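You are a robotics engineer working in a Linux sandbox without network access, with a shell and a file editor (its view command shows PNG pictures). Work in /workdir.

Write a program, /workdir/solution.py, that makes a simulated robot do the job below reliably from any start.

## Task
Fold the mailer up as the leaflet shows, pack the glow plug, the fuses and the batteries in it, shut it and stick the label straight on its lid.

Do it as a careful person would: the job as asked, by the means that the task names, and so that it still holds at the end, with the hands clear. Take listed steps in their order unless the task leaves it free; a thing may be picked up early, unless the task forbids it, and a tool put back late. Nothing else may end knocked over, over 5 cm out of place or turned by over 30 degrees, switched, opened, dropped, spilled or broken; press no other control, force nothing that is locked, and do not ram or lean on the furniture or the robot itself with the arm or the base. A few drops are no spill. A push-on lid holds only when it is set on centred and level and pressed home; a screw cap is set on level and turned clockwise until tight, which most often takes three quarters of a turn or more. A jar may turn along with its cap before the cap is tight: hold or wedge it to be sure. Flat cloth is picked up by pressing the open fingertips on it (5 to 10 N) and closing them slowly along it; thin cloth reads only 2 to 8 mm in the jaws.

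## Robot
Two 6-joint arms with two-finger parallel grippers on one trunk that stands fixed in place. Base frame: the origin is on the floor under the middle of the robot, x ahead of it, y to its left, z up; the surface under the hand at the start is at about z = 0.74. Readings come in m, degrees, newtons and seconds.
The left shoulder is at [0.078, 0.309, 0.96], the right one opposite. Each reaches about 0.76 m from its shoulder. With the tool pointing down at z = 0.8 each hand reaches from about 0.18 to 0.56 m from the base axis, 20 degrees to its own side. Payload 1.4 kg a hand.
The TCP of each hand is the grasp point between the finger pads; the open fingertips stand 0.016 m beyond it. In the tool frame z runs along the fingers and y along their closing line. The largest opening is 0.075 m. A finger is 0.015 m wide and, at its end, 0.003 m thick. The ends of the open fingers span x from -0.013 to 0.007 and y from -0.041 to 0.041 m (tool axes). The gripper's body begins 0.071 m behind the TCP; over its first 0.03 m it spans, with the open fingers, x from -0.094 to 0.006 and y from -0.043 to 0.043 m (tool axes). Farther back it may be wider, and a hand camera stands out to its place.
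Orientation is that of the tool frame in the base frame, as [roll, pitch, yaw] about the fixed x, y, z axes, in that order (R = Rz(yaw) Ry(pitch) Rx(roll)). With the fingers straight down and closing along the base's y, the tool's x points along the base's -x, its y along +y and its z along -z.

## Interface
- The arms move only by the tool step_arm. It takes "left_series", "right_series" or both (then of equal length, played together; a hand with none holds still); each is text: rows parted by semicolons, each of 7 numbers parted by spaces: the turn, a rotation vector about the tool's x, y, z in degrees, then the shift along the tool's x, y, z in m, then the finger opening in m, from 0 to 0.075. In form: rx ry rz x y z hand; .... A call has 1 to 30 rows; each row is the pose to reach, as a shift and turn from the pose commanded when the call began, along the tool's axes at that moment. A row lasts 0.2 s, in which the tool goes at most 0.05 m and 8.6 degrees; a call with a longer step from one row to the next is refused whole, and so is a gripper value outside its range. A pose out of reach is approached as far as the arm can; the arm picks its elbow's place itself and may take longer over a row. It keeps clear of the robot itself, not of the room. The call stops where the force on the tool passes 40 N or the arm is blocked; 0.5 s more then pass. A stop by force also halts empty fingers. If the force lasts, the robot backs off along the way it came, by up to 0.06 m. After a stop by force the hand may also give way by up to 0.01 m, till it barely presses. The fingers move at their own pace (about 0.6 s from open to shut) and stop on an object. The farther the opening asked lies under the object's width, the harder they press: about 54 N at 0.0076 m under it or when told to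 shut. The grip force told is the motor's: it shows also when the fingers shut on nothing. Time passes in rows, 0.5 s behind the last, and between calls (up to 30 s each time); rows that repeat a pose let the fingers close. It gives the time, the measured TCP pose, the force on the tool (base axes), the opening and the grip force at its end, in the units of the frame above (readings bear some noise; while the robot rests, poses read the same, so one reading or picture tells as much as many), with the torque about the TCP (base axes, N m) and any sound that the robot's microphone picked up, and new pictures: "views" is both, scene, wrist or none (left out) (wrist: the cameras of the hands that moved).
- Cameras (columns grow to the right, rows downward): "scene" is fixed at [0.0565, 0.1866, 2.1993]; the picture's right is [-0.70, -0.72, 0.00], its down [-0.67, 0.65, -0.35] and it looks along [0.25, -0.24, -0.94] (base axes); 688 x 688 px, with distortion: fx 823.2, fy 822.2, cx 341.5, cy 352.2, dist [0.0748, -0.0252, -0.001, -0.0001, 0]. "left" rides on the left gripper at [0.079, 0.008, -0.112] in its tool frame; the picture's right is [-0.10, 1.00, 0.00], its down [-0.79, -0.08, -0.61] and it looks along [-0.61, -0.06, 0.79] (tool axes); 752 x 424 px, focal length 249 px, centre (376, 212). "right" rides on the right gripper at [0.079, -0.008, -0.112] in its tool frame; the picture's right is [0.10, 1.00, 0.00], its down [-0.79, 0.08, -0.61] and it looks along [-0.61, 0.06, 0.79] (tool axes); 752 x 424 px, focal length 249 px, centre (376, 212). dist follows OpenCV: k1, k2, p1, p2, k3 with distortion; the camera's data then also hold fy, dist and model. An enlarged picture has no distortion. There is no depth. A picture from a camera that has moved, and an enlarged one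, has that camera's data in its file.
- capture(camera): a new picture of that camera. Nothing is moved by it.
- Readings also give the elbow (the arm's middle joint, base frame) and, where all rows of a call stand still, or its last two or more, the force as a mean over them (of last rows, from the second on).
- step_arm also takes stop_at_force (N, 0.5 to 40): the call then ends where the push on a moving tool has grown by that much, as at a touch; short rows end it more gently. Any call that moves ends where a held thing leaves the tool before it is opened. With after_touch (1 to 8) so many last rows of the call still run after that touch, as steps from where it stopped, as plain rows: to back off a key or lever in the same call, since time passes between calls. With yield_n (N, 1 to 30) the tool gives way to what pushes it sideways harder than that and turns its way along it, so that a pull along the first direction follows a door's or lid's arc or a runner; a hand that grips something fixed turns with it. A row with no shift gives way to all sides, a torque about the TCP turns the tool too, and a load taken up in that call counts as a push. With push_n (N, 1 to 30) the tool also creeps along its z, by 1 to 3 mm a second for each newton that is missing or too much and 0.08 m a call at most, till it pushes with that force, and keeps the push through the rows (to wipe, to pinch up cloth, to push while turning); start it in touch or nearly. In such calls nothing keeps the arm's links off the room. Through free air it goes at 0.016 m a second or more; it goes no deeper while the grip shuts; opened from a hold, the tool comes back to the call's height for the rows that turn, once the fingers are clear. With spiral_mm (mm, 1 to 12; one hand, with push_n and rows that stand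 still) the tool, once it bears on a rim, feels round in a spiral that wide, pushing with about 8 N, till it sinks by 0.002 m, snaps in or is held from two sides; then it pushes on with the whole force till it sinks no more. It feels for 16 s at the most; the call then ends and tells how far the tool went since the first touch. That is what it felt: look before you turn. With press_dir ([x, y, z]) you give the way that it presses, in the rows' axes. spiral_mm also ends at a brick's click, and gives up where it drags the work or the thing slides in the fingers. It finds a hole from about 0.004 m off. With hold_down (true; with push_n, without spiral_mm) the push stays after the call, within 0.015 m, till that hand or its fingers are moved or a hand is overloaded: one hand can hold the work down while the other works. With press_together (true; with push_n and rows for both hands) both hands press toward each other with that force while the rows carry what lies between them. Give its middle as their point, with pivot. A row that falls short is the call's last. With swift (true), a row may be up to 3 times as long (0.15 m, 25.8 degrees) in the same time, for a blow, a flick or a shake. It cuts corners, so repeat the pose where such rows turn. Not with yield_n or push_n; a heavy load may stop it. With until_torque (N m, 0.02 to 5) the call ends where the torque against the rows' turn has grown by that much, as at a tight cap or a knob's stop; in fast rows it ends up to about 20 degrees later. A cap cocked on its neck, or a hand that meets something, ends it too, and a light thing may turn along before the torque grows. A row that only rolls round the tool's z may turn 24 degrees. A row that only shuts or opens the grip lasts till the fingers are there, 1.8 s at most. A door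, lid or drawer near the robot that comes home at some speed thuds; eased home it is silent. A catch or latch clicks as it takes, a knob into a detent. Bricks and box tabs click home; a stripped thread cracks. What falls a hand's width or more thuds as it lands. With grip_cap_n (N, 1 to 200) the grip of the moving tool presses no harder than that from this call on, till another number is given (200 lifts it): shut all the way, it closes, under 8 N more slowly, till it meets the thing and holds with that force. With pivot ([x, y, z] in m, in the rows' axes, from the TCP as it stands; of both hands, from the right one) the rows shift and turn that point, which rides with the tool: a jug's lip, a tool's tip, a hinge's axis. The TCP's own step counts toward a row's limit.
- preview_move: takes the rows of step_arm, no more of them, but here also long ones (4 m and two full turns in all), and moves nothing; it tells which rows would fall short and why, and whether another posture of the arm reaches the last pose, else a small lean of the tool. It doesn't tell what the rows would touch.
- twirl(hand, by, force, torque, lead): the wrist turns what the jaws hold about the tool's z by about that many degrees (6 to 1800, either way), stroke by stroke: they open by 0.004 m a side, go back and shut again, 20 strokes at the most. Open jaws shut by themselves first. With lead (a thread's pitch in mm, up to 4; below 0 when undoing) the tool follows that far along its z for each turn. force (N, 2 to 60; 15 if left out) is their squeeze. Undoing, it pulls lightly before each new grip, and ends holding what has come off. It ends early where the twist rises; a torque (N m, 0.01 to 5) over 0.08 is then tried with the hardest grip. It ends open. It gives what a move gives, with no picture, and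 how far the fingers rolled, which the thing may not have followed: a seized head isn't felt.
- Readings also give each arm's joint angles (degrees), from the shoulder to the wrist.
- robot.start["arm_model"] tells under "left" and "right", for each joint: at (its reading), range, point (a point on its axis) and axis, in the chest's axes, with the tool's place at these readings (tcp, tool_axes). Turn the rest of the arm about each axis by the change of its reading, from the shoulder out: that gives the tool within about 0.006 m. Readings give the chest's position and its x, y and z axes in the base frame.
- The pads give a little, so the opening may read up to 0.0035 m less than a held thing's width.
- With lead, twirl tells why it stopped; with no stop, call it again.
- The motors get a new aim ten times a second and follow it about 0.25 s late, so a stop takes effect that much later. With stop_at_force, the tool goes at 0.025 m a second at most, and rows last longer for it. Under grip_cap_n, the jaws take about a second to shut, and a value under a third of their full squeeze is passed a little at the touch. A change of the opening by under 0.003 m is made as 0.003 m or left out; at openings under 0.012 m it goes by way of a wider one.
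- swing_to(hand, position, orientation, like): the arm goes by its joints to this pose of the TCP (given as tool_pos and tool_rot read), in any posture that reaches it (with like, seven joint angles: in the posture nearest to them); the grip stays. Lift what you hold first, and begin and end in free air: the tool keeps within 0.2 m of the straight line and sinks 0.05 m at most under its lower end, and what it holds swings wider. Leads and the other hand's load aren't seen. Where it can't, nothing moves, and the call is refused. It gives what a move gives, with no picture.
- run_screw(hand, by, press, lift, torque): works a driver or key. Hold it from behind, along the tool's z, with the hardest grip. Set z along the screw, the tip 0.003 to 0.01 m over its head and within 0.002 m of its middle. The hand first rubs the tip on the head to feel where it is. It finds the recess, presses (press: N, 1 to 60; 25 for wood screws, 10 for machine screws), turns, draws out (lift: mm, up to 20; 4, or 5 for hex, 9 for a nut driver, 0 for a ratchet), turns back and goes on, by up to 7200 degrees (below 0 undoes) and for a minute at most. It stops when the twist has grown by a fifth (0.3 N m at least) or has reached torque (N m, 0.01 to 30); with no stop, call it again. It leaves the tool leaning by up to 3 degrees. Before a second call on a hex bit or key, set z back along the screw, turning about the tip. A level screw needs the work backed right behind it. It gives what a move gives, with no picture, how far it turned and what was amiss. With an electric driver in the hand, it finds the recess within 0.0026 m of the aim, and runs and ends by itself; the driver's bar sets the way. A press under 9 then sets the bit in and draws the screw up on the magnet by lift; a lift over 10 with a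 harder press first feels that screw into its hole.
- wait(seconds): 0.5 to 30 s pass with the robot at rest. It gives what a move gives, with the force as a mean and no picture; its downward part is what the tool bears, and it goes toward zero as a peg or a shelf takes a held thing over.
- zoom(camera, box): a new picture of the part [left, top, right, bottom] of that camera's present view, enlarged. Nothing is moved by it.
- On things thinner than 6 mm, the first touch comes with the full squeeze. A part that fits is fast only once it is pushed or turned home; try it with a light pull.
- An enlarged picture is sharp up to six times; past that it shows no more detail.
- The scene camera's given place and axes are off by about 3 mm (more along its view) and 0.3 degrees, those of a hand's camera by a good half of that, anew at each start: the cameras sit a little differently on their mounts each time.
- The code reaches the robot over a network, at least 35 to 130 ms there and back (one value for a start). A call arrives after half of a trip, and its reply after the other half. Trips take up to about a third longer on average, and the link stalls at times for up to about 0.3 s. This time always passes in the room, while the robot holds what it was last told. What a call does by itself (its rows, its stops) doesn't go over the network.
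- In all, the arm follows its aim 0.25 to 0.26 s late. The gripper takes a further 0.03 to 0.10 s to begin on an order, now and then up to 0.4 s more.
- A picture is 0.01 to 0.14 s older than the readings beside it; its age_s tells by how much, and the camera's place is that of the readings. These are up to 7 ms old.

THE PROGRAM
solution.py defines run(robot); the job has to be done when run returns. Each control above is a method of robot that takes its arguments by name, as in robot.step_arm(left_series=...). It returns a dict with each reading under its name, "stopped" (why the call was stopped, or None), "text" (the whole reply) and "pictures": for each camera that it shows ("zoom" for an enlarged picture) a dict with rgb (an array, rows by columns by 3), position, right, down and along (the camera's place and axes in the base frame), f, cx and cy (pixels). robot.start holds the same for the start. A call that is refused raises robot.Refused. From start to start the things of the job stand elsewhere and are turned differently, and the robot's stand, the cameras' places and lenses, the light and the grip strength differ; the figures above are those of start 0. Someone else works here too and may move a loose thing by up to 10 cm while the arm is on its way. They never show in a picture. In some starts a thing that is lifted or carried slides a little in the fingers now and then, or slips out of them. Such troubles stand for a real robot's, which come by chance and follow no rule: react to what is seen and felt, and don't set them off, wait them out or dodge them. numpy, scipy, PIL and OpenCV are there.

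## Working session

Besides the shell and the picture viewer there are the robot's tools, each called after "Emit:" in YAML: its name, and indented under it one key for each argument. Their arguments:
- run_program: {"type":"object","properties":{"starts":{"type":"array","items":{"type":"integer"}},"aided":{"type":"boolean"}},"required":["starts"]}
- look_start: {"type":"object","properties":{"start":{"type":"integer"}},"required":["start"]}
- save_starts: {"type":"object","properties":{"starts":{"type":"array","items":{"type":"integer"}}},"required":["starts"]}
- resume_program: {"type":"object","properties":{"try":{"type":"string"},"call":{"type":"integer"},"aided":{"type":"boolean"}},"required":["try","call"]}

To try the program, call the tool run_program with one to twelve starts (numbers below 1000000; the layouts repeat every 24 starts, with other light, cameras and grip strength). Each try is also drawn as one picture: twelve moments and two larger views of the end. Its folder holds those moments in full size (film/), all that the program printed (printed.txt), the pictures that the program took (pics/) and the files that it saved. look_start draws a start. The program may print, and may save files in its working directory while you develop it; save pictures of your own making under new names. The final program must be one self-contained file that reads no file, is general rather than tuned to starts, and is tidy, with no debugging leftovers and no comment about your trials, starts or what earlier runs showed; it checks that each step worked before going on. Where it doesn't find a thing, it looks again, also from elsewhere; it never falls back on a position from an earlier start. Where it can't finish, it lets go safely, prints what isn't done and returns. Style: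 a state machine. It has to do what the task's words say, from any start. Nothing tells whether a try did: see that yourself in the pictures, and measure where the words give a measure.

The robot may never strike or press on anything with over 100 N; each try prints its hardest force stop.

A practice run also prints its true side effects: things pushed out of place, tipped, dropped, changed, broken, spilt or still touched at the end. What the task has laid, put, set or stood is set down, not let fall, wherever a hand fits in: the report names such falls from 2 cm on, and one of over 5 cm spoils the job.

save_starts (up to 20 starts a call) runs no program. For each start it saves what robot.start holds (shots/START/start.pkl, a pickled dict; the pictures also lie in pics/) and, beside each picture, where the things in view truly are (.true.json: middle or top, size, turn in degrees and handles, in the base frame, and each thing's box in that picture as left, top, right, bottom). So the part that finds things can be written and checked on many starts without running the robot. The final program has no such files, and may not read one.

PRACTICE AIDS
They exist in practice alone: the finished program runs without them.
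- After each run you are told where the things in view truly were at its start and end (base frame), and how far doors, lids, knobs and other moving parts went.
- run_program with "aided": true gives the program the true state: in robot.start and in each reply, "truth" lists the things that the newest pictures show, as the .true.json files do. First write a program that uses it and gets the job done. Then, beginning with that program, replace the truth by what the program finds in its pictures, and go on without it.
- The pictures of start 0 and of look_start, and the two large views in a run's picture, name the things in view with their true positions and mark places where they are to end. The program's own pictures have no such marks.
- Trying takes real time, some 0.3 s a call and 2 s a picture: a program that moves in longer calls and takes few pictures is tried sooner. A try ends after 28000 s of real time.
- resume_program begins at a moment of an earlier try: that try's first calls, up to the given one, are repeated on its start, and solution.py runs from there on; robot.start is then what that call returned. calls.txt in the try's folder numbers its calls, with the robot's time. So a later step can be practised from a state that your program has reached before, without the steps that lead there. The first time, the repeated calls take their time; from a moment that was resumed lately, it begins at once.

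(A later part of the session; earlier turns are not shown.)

```bash
cd /workdir; cat src/00_geom.py src/10_arm.py
```

```text
"""Folds a roll-end mailer, packs three cartons in it, shuts it and labels it.

Lengths are in millimetres, angles in degrees and forces in newtons; heights count from the table top.
The mailer's frame has its origin under the middle of the base, +y towards the lid and +x to the right.
A hand's pose is that of the middle of its fingertips, with the tool's axes.
"""
import re
from collections import Counter
from itertools import product, takewhile

import cv2
import numpy as np
from scipy.ndimage import map_coordinates
from scipy.spatial import cKDTree
from scipy.spatial.transform import Rotation

TABLE_Z = 740.0
UP = np.array([0.0, 0.0, 1.0])
HANDS = ('left', 'right')


class Trouble(Exception):
    """A step did not go as it should."""


# ---------------------------------------------------------------- geometry

def sin(a):
    return np.sin(np.radians(a))


def cos(a):
    return np.cos(np.radians(a))


def wrap(a, period=360):
    return (a + period / 2) % period - period / 2


def unit(v):
    return np.asarray(v, float) / np.linalg.norm(v)


def heading(a):
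    return np.array([cos(a), sin(a), 0.0])


def bearing(v):
    return np.degrees(np.arctan2(v[1], v[0]))


def turn(v):
    """Rotation matrix of a rotation vector."""
    return cv2.Rodrigues(np.radians(np.asarray(v, float)))[0]


def turn_of(R):
    return np.degrees(Rotation.from_matrix(R).as_rotvec())


def pose(p=(0, 0, 0), R=None):
    T = np.eye(4)
    T[:3, 3] = p
    if R is not None:
        T[:3, :3] = R
    return T


def flat_pose(x, y, yaw):
    return pose([x, y, 0], turn(UP * yaw))


def inv(T):
    return pose(-T[:3, :3].T @ T[:3, 3], T[:3, :3].T)


def apply(T, X):
    return np.asarray(X, float) @ T[:3, :3].T + T[:3, 3]


def shifted(T, v):
    return pose(T[:3, 3] + v, T[:3, :3])


def blend(A, B, t):
    return pose(A[:3, 3] + (B[:3, 3] - A[:3, 3]) * t, A[:3, :3] @ turn(turn_of(A[:3, :3].T @ B[:3, :3]) * t))


def gap(A, B):
    """Distance and angle between two poses."""
    return np.linalg.norm(A[:3, 3] - B[:3, 3]), np.linalg.norm(turn_of(A[:3, :3].T @ B[:3, :3]))


def rigid(axes):
    u, _, v = np.linalg.svd(np.array(axes, float).T)
    return u @ v


def attitude(camera, *leans):
    """Fingers down and the camera at a bearing; then the hand's top leans, by (bearing, angle) in turn."""
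    R = np.column_stack([heading(camera), heading(camera - 90), -UP])
    for towards, angle in leans:
        R = turn(heading(towards + 90) * angle) @ R
    return R


def rectangle(x0, x1, y0, y1):
    return np.array([(x0, y0), (x1, y0), (x1, y1), (x0, y1)], float)


def outside(outline, X):
    """How far points lie outside a convex, anticlockwise outline (negative: inside)."""
    edge = np.roll(outline, -1, 0) - outline
    normal = np.c_[edge[:, 1], -edge[:, 0]] / np.linalg.norm(edge, axis=1)[:, None]
    return (X[..., :2] @ normal.T - (outline * normal).sum(1)).max(-1)


def slope(f, x, h=0.05):
    """Jacobian by differences."""
    y = f(x)
    return np.array([(f(x + h * e) - y) / h for e in np.eye(len(x))]).T


# ---------------------------------------------------------------- arms

JOINTS = [0, 1, 3, 4, 5, 6]
TIP = pose([1, 0, 16])                                            # the fingertips, seen from the TCP
SERVO_GIVE = np.degrees(1 / np.array([80, 80, 80, 13, 13, 10.0]))   # degrees per N m
GEAR_GIVE = np.array([0.08, 0.065, 0.065, 0.2, 0.2, 0.2])         # the part that the readings miss
FRICTION = np.array([0.45, 1.1, 0.85, 0.65, 0.65, 0.65])          # how far a joint trails its command
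SAG = np.array([0, -0.14, -0.03, 0, 0, 0])
NO_FORCE = np.zeros(3)
OPEN = 75


def finger_points(opening=0.0):
    """Points on the two fingers, in the hand's frame."""
    points = []
    for z in np.arange(0, -72, -1.5):
        back = np.interp(z, [-71, -51, 0], [-96, -56, -6])
        thick = np.interp(z, [-76, -26, -16, 0], [25, 8, 6, 3])
        points += [(x, s * (opening / 2 + t), z) for x in np.linspace(back, 6, 5) for t in (0, thick) for s in (1, -1)]
    return np.array(points)


SHUT_FINGERS = finger_points()
HAND_POINTS = np.vstack([
    SHUT_FINGERS[::7],
    [(x, y, z) for x in np.linspace(-95, 5, 8) for y in np.linspace(-46, 46, 7) for z in (-87, -106)],      # body
    [(30 * cos(a) - 45, 30 * sin(a), -z) for a in range(0, 360, 45) for z in range(120, 241, 20)],         # motor
    [(x, y, z) for x in range(0, 101, 20) for y in (-22, 0, 22) for z in (-124, -150)]])                   # camera
UPPER_POINTS = HAND_POINTS[HAND_POINTS[:, 2] < -30]
WRIST = np.array([-45, 0, -185])
WRIST_POINTS = np.array([(x, 32 * cos(a), 32 * sin(a)) for a in range(0, 360, 30) for x in (40, 56, 72, 88)])


def standing(R, x, y, z=0.0, opening=0.0):
    """The pose in which the lowest point of the fingers is at height z."""
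    return pose([x, y, z - (finger_points(opening)[:20] @ R[2]).min()], R)


class Arm:
    """Kinematics of one arm, what it was last told, and where it truly is."""

    def __init__(self, name, start):
        model = start['arm_model'][name]
        chest = np.array(start['chest position']) * 1000 - UP * TABLE_Z
        self.name = name
        self.side = 1 if name == 'left' else -1
        self.zero = np.array(model['at'])[JOINTS]
        self.low, self.high = np.array(model['range'])[JOINTS].T
        self.low[2] = max(self.low[2], 22)      # the robot never quite stretches its elbow
        self.points = np.array(model['point'])[JOINTS] * 1000 + chest
        self.axes = np.array([unit(a) for a in np.array(model['axis'])[JOINTS]])
        self.end = pose(np.array(model['tcp']) * 1000 + chest, rigid(model['tool_axes'])) @ TIP
        self.offset = np.zeros(6)       # true joint angles less their readings
        self.trim = np.zeros(6)         # added to the command to take out what is left of the friction
        self.sense = np.zeros(6)        # the way each joint last moved
        self.force = NO_FORCE
        self.shape = HAND_POINTS        # with those of what it carries
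        self.read(start)
        self.opening = min(self.width, OPEN)
        self.resign()

    def read(self, reply):
        R = Rotation.from_euler('xyz', reply[self.name + '_tool_rot'], degrees=True).as_matrix()
        self.reading = pose(np.array(reply[self.name + '_tool_pos']) * 1000 - UP * TABLE_Z, R) @ TIP
        self.angles = self.solve(self.reading, np.array(reply[self.name + '_joint angles'])[JOINTS])[0]
        self.width = reply[self.name + '_gripper_width'] * 1000
        self.felt = np.array(reply[self.name + '_contact_force'])

    def resign(self):
        """After a stop the robot holds the pose that it reads."""
        self.command, self.force, self.trim = self.reading, NO_FORCE, np.zeros(6)
        self.slack = 0.0        # by how much the command is in doubt, after a stop or rows that fell short
        self.aim = self.angles + self.offset

    def forward(self, q, jacobian=False):
        T, points, axes = np.eye(4), [], []
        for point, axis, angle in zip(self.points, self.axes, q - self.zero):
            points.append(apply(T, point))
            axes.append(T[:3, :3] @ axis)
            R = turn(axis * angle)
            T = T @ pose(point - R @ point, R)
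        T = T @ self.end
        if not jacobian:
            return T
        return T, np.vstack([np.radians(np.cross(axes, T[:3, 3] - points).T), np.transpose(axes)])

    def solve(self, T, q):
        """Joint angles for a pose, from a guess, and by how much they miss it."""
        weight = np.array([1, 1, 1, 3, 3, 3.0])
        for _ in range(40):
            F, J = self.forward(q, True)
            error = np.r_[T[:3, 3] - F[:3, 3], turn_of(T[:3, :3] @ F[:3, :3].T)] * weight
            if np.abs(error).max() < 0.02:
                break
            J = J * weight[:, None]
            step = J.T @ np.linalg.solve(J @ J.T + 0.03 * np.eye(6), error)
            last, q = q, np.clip(q + step * min(1, 25 / np.abs(step).max()), self.low, self.high)
            if np.abs(q - last).max() < 1e-3:
                break
        return q, np.linalg.norm(error)

    def posture(self, T):
        """Joint angles for a pose anywhere, or None if it is out of reach."""
        swing = bearing(T[:3, 3] - self.points[0])
        roll = wrap(swing + 180 - bearing(T[:3, 0]))
        q, miss = self.solve(T, np.array([-self.side * swing, 45, 75, 50, 90, -self.side * np.clip(roll, -110, 110)]))
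        return q if miss < 1 and (q > self.low + 2).all() and (q < self.high - 2).all() else None

    def body(self, T, shape=None):
        """Points on the hand in a pose, and on the motor that stands out from its wrist, away from the shoulder."""
        wrist = apply(T, WRIST)
        across = heading(bearing(wrist - self.points[0]) + 90)
        out = unit(np.cross(T[:3, 2], across))
        motor = wrist + WRIST_POINTS @ [out, across, np.cross(out, across)]
        return np.vstack([apply(T, self.shape if shape is None else shape), motor])

    def torques(self, q, force):
        return np.degrees(self.forward(q, True)[1][:3].T @ force) / 1000

    def true_pose(self, offset=None):
        offset = self.offset if offset is None else offset
        return self.forward(self.angles + offset - GEAR_GIVE * self.torques(self.angles, self.force))

    def order(self, q, force):
        """The pose to command so that the joints come to q while the fingertips push with this force."""
        self.sense = np.clip(self.sense + (q - self.aim) / 0.05, -1, 1)
        self.trim = self.trim * np.exp(-np.abs(q - self.aim).max() / 20)
        self.aim, self.force = q, force
        lead = FRICTION * self.sense + SAG + self.trim + (SERVO_GIVE + GEAR_GIVE) * self.torques(q, force)
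        return self.forward(np.clip(q - self.offset + lead, self.low, self.high))


class Path:
    """Rows of one hand: joint angles, the force to push with and the opening."""

    def __init__(self, arm):
        self.arm, self.rows = arm, []
        self.q, self.force, self.opening = arm.aim, arm.force, arm.opening

    @property
    def pose(self):
        return self.arm.forward(self.q)

    def add(self, q, force):
        self.q, self.force = q, force
        self.rows.append((q, force, self.opening))

    def to(self, T, force=NO_FORCE, step=30, rows=1):
        """In a straight line."""
        A, before = self.pose, self.force
        distance, angle = gap(A, T)
        n = int(max(rows, np.ceil(distance / step), np.ceil(angle / 7)))
        for t in np.arange(1, n + 1) / n:
            q, miss = self.arm.solve(blend(A, T, t), self.q)
            if miss > 12:
                raise Trouble('the %s hand cannot reach its place' % self.arm.name)
            self.add(q, before + (force - before) * t)
        return self

    def by(self, v, **options):
        return self.to(shifted(self.pose, v), **options)

    def swing(self, T):
        """By the joints, through free air."""
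        start, goal = self.q, self.arm.posture(T)
        if goal is None:
            raise Trouble('the %s hand cannot reach its place' % self.arm.name)
        distance, angle = gap(self.pose, T)
        n = int(max(1, np.ceil(distance / 38), np.ceil(angle / 7), np.ceil(np.abs(goal - start).max() / 9)))
        for t in np.arange(1, n + 1) / n:
            self.add(start + (goal - start) * t, NO_FORCE)
        return self

    def grip(self, opening):
        self.opening = min(opening, OPEN)
        return self

    def dwell(self, rows=1):
        for _ in range(rows):
            self.add(self.q, self.force)
        return self


class Rig:
    """The robot: plays paths and takes pictures."""

    def __init__(self, robot):
        self.robot = robot
        self.arms = {name: Arm(name, robot.start) for name in HANDS}
        self.clicks = 0
        self.resting = True

    def take(self, reply):
        for arm in self.arms.values():
            if arm.name + '_tool_pos' in reply:
                arm.read(reply)
        self.clicks += str(reply.get('heard')).count('click')
        return reply

    def play(self, *paths, loaded=False, **options):
        """Plays the paths together. Raises Trouble if the robot stops on the way or, when loaded, loses its load."""
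        n, self.resting = max(len(p.rows) for p in paths), False
        arms = [p.dwell(n - len(p.rows)).arm for p in paths]
        rows = [[(p.arm.order(*p.rows[i][:2]), p.rows[i][2]) for p in paths] for i in range(n)]
        while rows:
            rows = self.short_steps(arms, rows)
            series = {arm.name + '_series': '; '.join(self.row_text(arm, *row[k]) for row in rows[:30])
                      for k, arm in enumerate(arms)}
            reply = self.take(self.robot.step_arm(**series, **options))
            stopped, played = reply['stopped'], min(len(rows), 30, *[self.reached(arm, reply) for arm in arms])
            for arm, (T, opening) in zip(arms, rows[played - 1]):
                arm.command, arm.opening = T, opening
            if stopped and 'left the tool' in stopped and not loaded:
                played = min(int(re.search(r'\d+', stopped).group()), len(rows) - 1)
                for arm in arms:
                    arm.command, arm.slack = arm.reading, arm.slack + 1
            elif stopped:
                for arm in arms:
                    arm.resign()
                    arm.slack = 1.0
                raise Trouble(stopped)
            rows = rows[played:]
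            if rows and played < 30 and max(arm.slack for arm in arms) > 25:
                raise Trouble('a hand cannot follow its way')

    def reached(self, arm, reply):
        """The row at which a call has ended if an arm fell short there. Notes by how much it did."""
        for key, note in reply.items():
            if 'out of reach' in key and not any(name in key for name in HANDS if name != arm.name):
                short = re.search(r'short by ([\d.]+) m', note)
                arm.slack += 1 + 1000 * float(short.group(1)) if short else 10
                return int(re.search(r'\d+', note).group())
        return 30

    @staticmethod
    def short_steps(arms, rows):
        """The same rows, with more between those that lie too far apart."""
        steps, last = [], [arm.command for arm in arms]
        for row in rows:
            parts = max(int(max(d / 44, a / 8)) + 1 for d, a in map(gap, last, [T for T, _ in row]))
            for t in np.arange(1, parts + 1) / parts:
                steps.append([(blend(A, B, t), opening) for A, (B, opening) in zip(last, row)])
            last = [T for T, _ in row]
        return steps

    @staticmethod
    def row_text(arm, T, opening):
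        D = TIP @ inv(arm.command) @ T @ inv(TIP)
        return ' '.join('%.5f' % v for v in np.r_[turn_of(D[:3, :3]), D[:3, 3] / 1000, opening / 1000])

    def swing_to(self, arm, q):
        """Moves an arm to joint angles by the robot's own means, after which its command is known."""
        tool = arm.forward(q) @ inv(TIP)
        self.take(self.robot.swing_to(
            hand=arm.name, position=((tool[:3, 3] + UP * TABLE_Z) / 1000).tolist(),
            orientation=Rotation.from_matrix(tool[:3, :3]).as_euler('xyz', degrees=True).tolist(), like=np.insert(q, 2, 0).tolist()))
        self.resting = False
        self.rest()
        arm.resign()
        arm.command = tool @ TIP

    def settle(self, arm, T, within=1.5, tries=3):
        """Brings a free hand that is near a pose onto it."""
        for _ in range(tries):
            self.rest()
            if gap(arm.true_pose(), T)[0] <= within:
                break
            goal = arm.solve(T, arm.aim)[0]
            lag = arm.aim - (arm.angles + arm.offset)
            arm.trim = np.clip(arm.trim + 0.8 * lag, -1.5, 1.5)
            path = Path(arm)
            path.add(goal, NO_FORCE)
            self.play(path)

    def wait(self, seconds):
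        self.take(self.robot.wait(seconds=seconds))

    def rest(self):
        """Waits until the arms have come to rest."""
        for _ in range(4):
            if not self.resting:
                before = np.array([arm.angles for arm in self.arms.values()])
                self.wait(0.5)
                self.resting = abs(before - [arm.angles for arm in self.arms.values()]).max() < 1.2
                LOG('rest', abs(before - [arm.angles for arm in self.arms.values()]).max()) if not self.resting else None

    def picture(self, camera):
        self.rest()
        return Picture(self.take(self.robot.capture(camera=camera))['pictures'][camera], camera)
```

```bash
cd /workdir; cat src/38_moves.py
```

```text
# ---------------------------------------------------------------- where fingers meet the card

CARD = 2 * HALF
WALL = 61       # the height of a double wall
LID = 60.5      # the height of the shut lid
ELASTIC = 16    # a crease bent by less than this springs back all the way
WALLS = ('front', 'back')
SIDES = {1: 'right', -1: 'left'}
KEPT = 0.55     # the share of a deep bend that stays
MIDDLE = pose([0, 40, 0])       # the flat mailer turns in the least room about this point
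LIFTED = 10     # from this angle on, fingers get under a panel's edge
UPRIGHT = 64    # a wall, an ear or a wing that stays at this angle is folded


def on_edge(panel, angles, x, R, overlap):
    """Shut fingers that bear on a panel's free edge from outside and reach past it by the overlap."""
    F, away = panel_frames(angles)[panel], AWAY[panel]
    edge = away * (OUTLINE[panel] @ away[:2]).max() + abs(np.cross(away, UP)) * x
    along, normal = F[:3, :3] @ away, F[:3, 2]
    inward = -R[:, 1] * np.sign(R[:, 1] @ away)
    face = unit(np.cross(np.cross(away, UP), inward))
    face = unit(face * -np.sign(face @ R[:, 2]) + 0.17 * inward)
    tip = apply(F, edge - UP * HALF) - overlap * (face if face @ normal > 0 else along)
    return pose(tip - 3 * inward, R)


def on_face(panel, angles, spot, R):
    """Shut fingers that bear on a panel's outer face, with their tips behind a spot on it."""
    F = panel_frames(angles)[panel]
    points = SHUT_FINGERS @ R.T @ F[:3, :3] + [*spot, 0]
    depth = points[outside(OUTLINE[panel], points) < 0, 2].max() + HALF
    return pose(apply(F, [*spot, -depth]), R)


class Bend:
    """The way of a hand that bends a crease.

    place(angles) gives the hand's pose. panel is the one that it pushes: across, and inward to its crease.
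    give tells how far other creases yield meanwhile.
    """

    def __init__(self, angles, crease, panel, place, push, inward=0.0, give=None):
        self.rest, self.crease, self.panel, self.place = dict(angles), crease, panel, place
        self.push, self.inward, self.give = push, inward, give or {}
        self.start = angles[crease]
        self.shift, self.outward, self.easing = np.zeros(3), 0.0, (45, 75)

    def load(self, angle):
        return np.clip((angle - self.start) / ELASTIC, 0, 1)

    def angles(self, angle):
        given = {name: self.rest[name] + give * self.load(angle) for name, give in self.give.items()}
        return {**self.rest, **given, self.crease: angle}

    def pose(self, angle):
        return shifted(self.place(self.angles(angle)), self.shift)

    def opening(self, angle):
        return 0

    def directions(self, angle):
        """Along the pushed panel, away from its crease, and across it."""
        F = panel_frames(self.angles(angle))[self.panel]
        return F[:3, :3] @ AWAY[self.panel], F[:3, 2]

    def aside(self, angle):
        """The level direction in which the fingers come off the card."""
        along, across = self.directions(angle)
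        upright_crease = self.panel.endswith(('ear', 'wing'))
        return heading(bearing(-across)) if upright_crease else AWAY[self.panel]

    def force(self, angle):
        along, across = self.directions(angle)
        return across * self.push * self.load(angle) + along * (self.outward - np.interp(angle, self.easing, [self.inward, 0]))

    def left_at(self, angle):
        """The angle that the crease keeps after it was bent to this one."""
        return max(self.start, KEPT * angle - np.interp(angle, [20, 130], [8, 0]))

    def outcome(self, angle):
        """The angles that all creases concerned keep."""
        given = {name: self.rest[name] + max(0, give - ELASTIC) for name, give in self.give.items()}
        return {**given, self.crease: self.left_at(angle)}


def room_under(panel, angles, R):
    """How far fingers can reach past a panel's edge before they meet the table."""
    return max(0, on_edge(panel, angles, 0, R, 0)[2, 3] - standing(R, 0, 0)[2, 3])


def edge_bend(angles, crease, panel, x, R, overlap, push, inward, give=None):
    """A bend by a free edge, with as much of the overlap as there is room for."""
    overlap = min(overlap, room_under(panel, angles, R) / -R[2, 2])
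    return Bend(angles, crease, panel, lambda bent: on_edge(panel, bent, x, R, overlap), push, inward, give)


class Prise(Bend):
    """Lifts a flat panel with one hand: one finger bears on the card behind the crease, and the other grips the edge."""

    def __init__(self, angles, panel, x, camera):
        super().__init__(angles, panel, panel, None, 0)
        away = AWAY[panel]
        edge = away * (OUTLINE[panel] @ away[:2]).max() + [x, 0, HALF]
        self.first, self.width = pose(edge + away * (5 - OPEN / 2), attitude(camera, (bearing(away), 2.2))), OPEN

    def pose(self, angle):
        away = AWAY[self.panel]
        pivot = self.first[:3, 3] - away * (self.width / 2 + 1.5) + UP * HALF
        R = turn(np.cross(away, UP) * (angle - self.start) / 1.1)
        return pose(pivot - R @ pivot, R) @ self.first

    def opening(self, angle):
        return OPEN


class Lift(Bend):
    """Lifts a flat side: the pad of an open finger bears on its edge from outside, and rises."""

    def __init__(self, angles, side):
        super().__init__(angles, side + ' outer', side + ' inner', None, 2.5, 9.5, {side + ' top': 30, side + ' inner': 16})
        self.easing, self.sign = (2, 25), AWAY[self.panel][0]

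    def pose(self, angle):
        T = on_edge(self.panel, self.angles(angle), 0, leaning(0, 7, self.sign), 0)
        return shifted(T, self.shift - T[:3, 1] * np.sign(T[0, 1]) * self.sign * (3 + self.opening(angle) / 2))

    def opening(self, angle):
        return 44


def leaning(forward, outward, sign):
    """With the lid away from the robot: a hand that leans back from the lid, and out to the side of that sign."""
    return attitude(-90, (-90, forward), (90 - 90 * sign, outward))


def ear_bend(angles, ear):
    sign = AWAY[ear][0]

    def place(bent):
        angle = bent[ear]
        if 'front' in ear:
            R = leaning(np.interp(angle, [0, 150], [5, 25]), np.interp(angle, [0, 150], [20, 10]), sign)
            return on_face(ear, bent, (sign * 128, -84), R)
        R = leaning(np.interp(angle, [15, 85, 150], [0, 38, 45]), np.interp(angle, [70, 150], [45, 12]), sign)
        return on_face(ear, bent, (sign * 125, 80), R)

    return Bend(angles, ear, ear, place, 1.8)


def wing_bend(angles, wing):
    sign = AWAY[wing][0]

    def place(bent):
        angle = bent[wing]
        bent['lid'] += 3 * cos(angle) * min(1, (angle - angles[wing]) / ELASTIC)
        return on_face(wing, bent, (sign * 116, 174), leaning(np.interp(angle, [15, 85, 155], [0, 35, 48]), 50, sign))

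    return Bend(angles, wing, wing, place, 1.0)


def on_base(sign):
    return standing(leaning(32, 12, sign), sign * 35, -2, CARD)


def over_wall(sign):
    """Fingertips on the base, from a hand that reaches over a double wall."""
    return standing(leaning(27, 15, sign), sign * 28, -6, CARD)


def on_wall(sign):
    return standing(leaning(28, 35, sign), sign * 89, -12, WALL)


def on_front(angles, camera, x, lean):
    """Fingers astride the front wall."""
    R = attitude(camera, (camera, lean), (-90, 90 - min(angles['front'], 90)))
    return pose(apply(panel_frames(angles)['front'], [x * cos(camera), -88, 0]), R)


def on_corner(angles, sign, lean, opening, panel):
    """Fingers astride the flap's crease, with the front one on the flap or the back one on the lid."""
    R = attitude(90 - 90 * sign, (90 - 90 * sign, 18), (-90, lean))
    way = 1 if panel == 'flap' else -1
    spot = apply(panel_frames(angles)[panel], (sign * 15, 224.3 + 30 * way, -HALF))
    return pose(spot + R[:, 1] * np.sign(R[1, 1]) * way * opening / 2 - R[:, 2] * 2, R)


def on_flap(angles, sign):
    """Fingers that take the flap by its faces."""
    R = attitude(90 - 90 * sign, (90 - 90 * sign, 20), (-90, angles['back'] + angles['lid'] + angles['flap'] - 90))
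    return pose(apply(panel_frames(angles)['flap'], (sign * 25, 236, 0)), R)


def between(stages, step=12):
    """Rows of numbers that lead from each stage to the next, without the first."""
    stages = np.array(stages, float)
    return [a + t * (b - a) for a, b in zip(stages, stages[1:])
            for t in np.linspace(0, 1, int(abs(b - a).max() / step) + 2)[1:]]


def on_ears(angles, sign, reach=35):
    """Open fingers whose slanting edges lie across the ears at one side, this far out: their pose and opening."""
    frames, side = panel_frames(angles), SIDES[sign]
    x, y = sign * (90 + reach), np.interp(reach, [28, 52.5], [111, 97])
    front, back = apply(frames[side + ' front ear'], (x, -y, 0)), apply(frames[side + ' back ear'], (x, y, 0))
    R = attitude(90 + 90 * sign, (90 - 90 * sign, 50))
    return pose((front + back) / 2 + R @ [14, 0, 8], R), back[1] - front[1] - 9


def double_wall(sign):
    """The angles of a side that is rolled in."""
    return {SIDES[sign] + part: angle for part, angle in ((' outer', 90), (' top', 88), (' inner', 92), (' front ear', 90), (' back ear', 90))}


class Roll(Bend):
    """Raises a side wall and rolls its inner wall down: first with shut fingers, then between the two.

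    Its angle is the outer wall's up to 90, and goes on with the turn of the inner wall.
    """

    def __init__(self, angles, side):
        super().__init__(angles, side + ' outer', side + ' inner', None, 1.7, 1.0)
        self.top, self.sign = side + ' top', AWAY[self.panel][0]
        turned = angles[self.top] + angles[self.panel]
        self.begun = 105 + turned if turned > 65 else 0      # the angle to which an earlier roll has left it
        self.room = min(36, (room_under(self.panel, angles, leaning(28, 37, self.sign)) - 4) / cos(40))

    def angles(self, angle):
        turned = max(self.rest[self.top] + self.rest[self.panel] + 15 * self.load(angle), angle - 90)
        top = min(turned * 0.72, 105)
        return {**self.rest, self.crease: min(angle, 90), self.top: top, self.panel: turned - top}

    def grasp(self, angle):
        """The hand's pose and opening."""
        if angle < self.begun:
            T, opening = self.grasp(self.begun)
            frames = [panel_frames(self.angles(stage))[self.crease] for stage in (angle, self.begun)]
            return frames[0] @ inv(frames[1]) @ T, opening
        lean = np.interp(angle, [90, 180, 240], [30, 13, -7])
        R = leaning(31, lean, self.sign)
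        outward = R[:, 1] * np.sign(R[0, 1]) * self.sign
        upper = on_edge(self.panel, self.angles(angle), 0, R, np.interp(angle, [45, 90, 220, 250], [self.room, 36, 36, 10]))
        upper = shifted(upper, -outward * np.interp(angle, [150, 225], [0, 3]))
        wall = 93.2 + HALF + np.interp(angle, [135, 190, 245], [30, 16, 4])
        opening = 72 if angle < 135 else np.clip((wall - self.sign * upper[0, 3]) / cos(lean), 14, 72)
        return shifted(upper, outward * opening / 2), opening

    def pose(self, angle):
        return self.grasp(angle)[0]

    def opening(self, angle):
        return self.grasp(angle)[1]

    def force(self, angle):
        along, across = self.directions(angle)
        wall = -AWAY[self.panel] * np.interp(angle, [200, 270], [0, 2])
        push = np.interp(angle, [60, 120, 160, 220, 240], [self.push, 3, 5.5, 5.5, 1]) * self.load(angle)
        return across * push + along * np.interp(angle, [45, 90, 220, 240], [-1, 0, 0, 2]) + wall

    def outcome(self, angle):
        return double_wall(self.sign)


def has_handle(angles):
    """Whether the mailer can be taken by its front wall."""
    return angles['front'] > 45 > angles['lid']


def flat_spots(angles):
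    """Where fingertips can bear on the mailer to drag it."""
    if angles['lid'] > 45:
        return [(0, 0, LID)]
    spots = [('base', 0, 0), ('lid', 0, 168), ('flap', 0, 248), ('back', 0, 85)]
    for sign, side in SIDES.items():
        spots += [(panel, sign * x, y) for panel, x, y in (
            ('base', 60, 0), (side + ' inner', 188, 0), (side + ' outer', 122, 0), ('front', 45, -84),
            (side + ' front ear', 112, -84), (side + ' back ear', 112, 84), (side + ' wing', 100, 180))]
    frames = panel_frames(angles)
    return [(x, y, CARD) for panel, x, y in spots if apply(frames[panel], (x, y, 0))[2] < 9]


# ---------------------------------------------------------------- the order of the folds

class Move:
    """A bend up to a goal, by the right hand (sign 1) or the left one (-1), and where the other hand holds the mailer.

    keys are poses that the hands pass, each with its hand's sign.
    """

    def __init__(self, sign, bend, goal, held=None, holding='press'):
        self.sign, self.bend, self.goal, self.held, self.holding = sign, bend, goal, held, holding
        self.name = 'bending the %s to %d degrees' % (bend.crease, goal)
        poses = [bend.pose(angle) for angle in np.linspace(bend.start, goal, 4)]
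        self.beside = shifted(poses[0], bend.aside(bend.start) * (9 if isinstance(bend, Lift) else 12))
        self.above = shifted(self.beside, -poses[0][:3, 2] * 55)
        self.keys = [(sign, T) for T in poses + [shifted(self.beside, bend.aside(bend.start) * bend.opening(bend.start) / 2), raised(self.above, 85)]]
        self.keys += [] if held is None else [(-sign, held), (-sign, raised(held, 85))]


def raised(T, height):
    return shifted(T, UP * max(0, height - T[2, 3]))


def wall_move(angles, side):
    """The next move that stands the back and the front wall up, with the lid to the left (side 1) or the right (-1)."""
    x, camera = -35 * side, 90 + 90 * side
    if any(angles[name] > 40 for name in PANELS if name.endswith('ear')):
        return None
    if angles['back'] < 30 and angles['flap'] < LIFTED:
        return Move(-side, Prise(angles, 'flap', x, camera), 42)
    if angles['front'] < LIFTED:
        return Move(-side, Prise(angles, 'front', x, camera), 42)
    if angles['back'] < 60 and angles['front'] < 45:
        bend = edge_bend(angles, 'back', 'flap', 1.5 * x, attitude(camera, (90, 35)), 22, 1.3, 0.7, {'lid': 12, 'flap': 4})
        return Move(-side, bend, 131, standing(attitude(camera, (-90, 50)), 0, -35, CARD))
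    if angles['front'] < 55:
        lean, y = (35, 35) if angles['back'] < 30 else (10, 13)
        bend = edge_bend(angles, 'front', 'front', x, attitude(camera, (-90, 45)), 16, 5, 2)
        return Move(side, bend, 142, standing(attitude(camera, (90, lean)), x, y, CARD))
    return None


def rolled(angles, sign):
    return sum(angles[SIDES[sign] + part] for part in (' outer', ' top', ' inner')) > 255


def holding_down(angles, sign):
    return over_wall(sign) if rolled(angles, sign) else on_base(sign)


def ear_move(angles):
    """The next move that folds an ear in, with the lid away from the robot."""
    for sign, side in SIDES.items():
        for ear in (side + ' back ear', side + ' front ear'):
            if angles[ear] < UPRIGHT and angles[side + ' outer'] < 25:
                return Move(sign, ear_bend(angles, ear), 150, holding_down(angles, -sign))
    return None


def side_move(angles):
    """The next move that raises a side and rolls it into a double wall."""
    for sign, side in SIDES.items():
        if rolled(angles, sign):
            continue
        outer, top, inner = (side + part for part in (' outer', ' top', ' inner'))
        room = room_under(inner, angles, leaning(0, 0, sign))
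        held = holding_down(angles, -sign)
        if room < 4:
            return Move(sign, Lift(angles, side), 17, held)
        if room < 55 and angles[outer] < 45:
            bend = edge_bend(angles, outer, inner, 0, leaning(0, 25, sign), min(room - 2, 14), 1.7, 2, {top: 12, inner: 16})
            return Move(sign, bend, 70, held)
        if rolled(angles, -sign):
            return Move(sign, Roll(angles, side), 250, on_front(angles, 90 + 90 * sign, 40, 42), 'pinch')
        return Move(sign, Roll(angles, side), 250, on_ears(angles, -sign)[0], 'clamp')
    return None


def wing_move(angles):
    """The next move that folds a wing of the lid, while the other hand pinches the front wall."""
    for sign, side in SIDES.items():
        if angles[side + ' wing'] < UPRIGHT:
            return Move(sign, wing_bend(angles, side + ' wing'), 168, on_front(angles, 90 + 90 * sign, 40, 25), 'pinch')
    return None


def rehearse(angles, next_move):
    """All moves that follow from these angles, and the angles in the end."""
    moves = []
    while move := next_move(angles):
        moves.append(move)
        angles = {**angles, **move.bend.outcome(move.goal)}
    return moves, angles
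```

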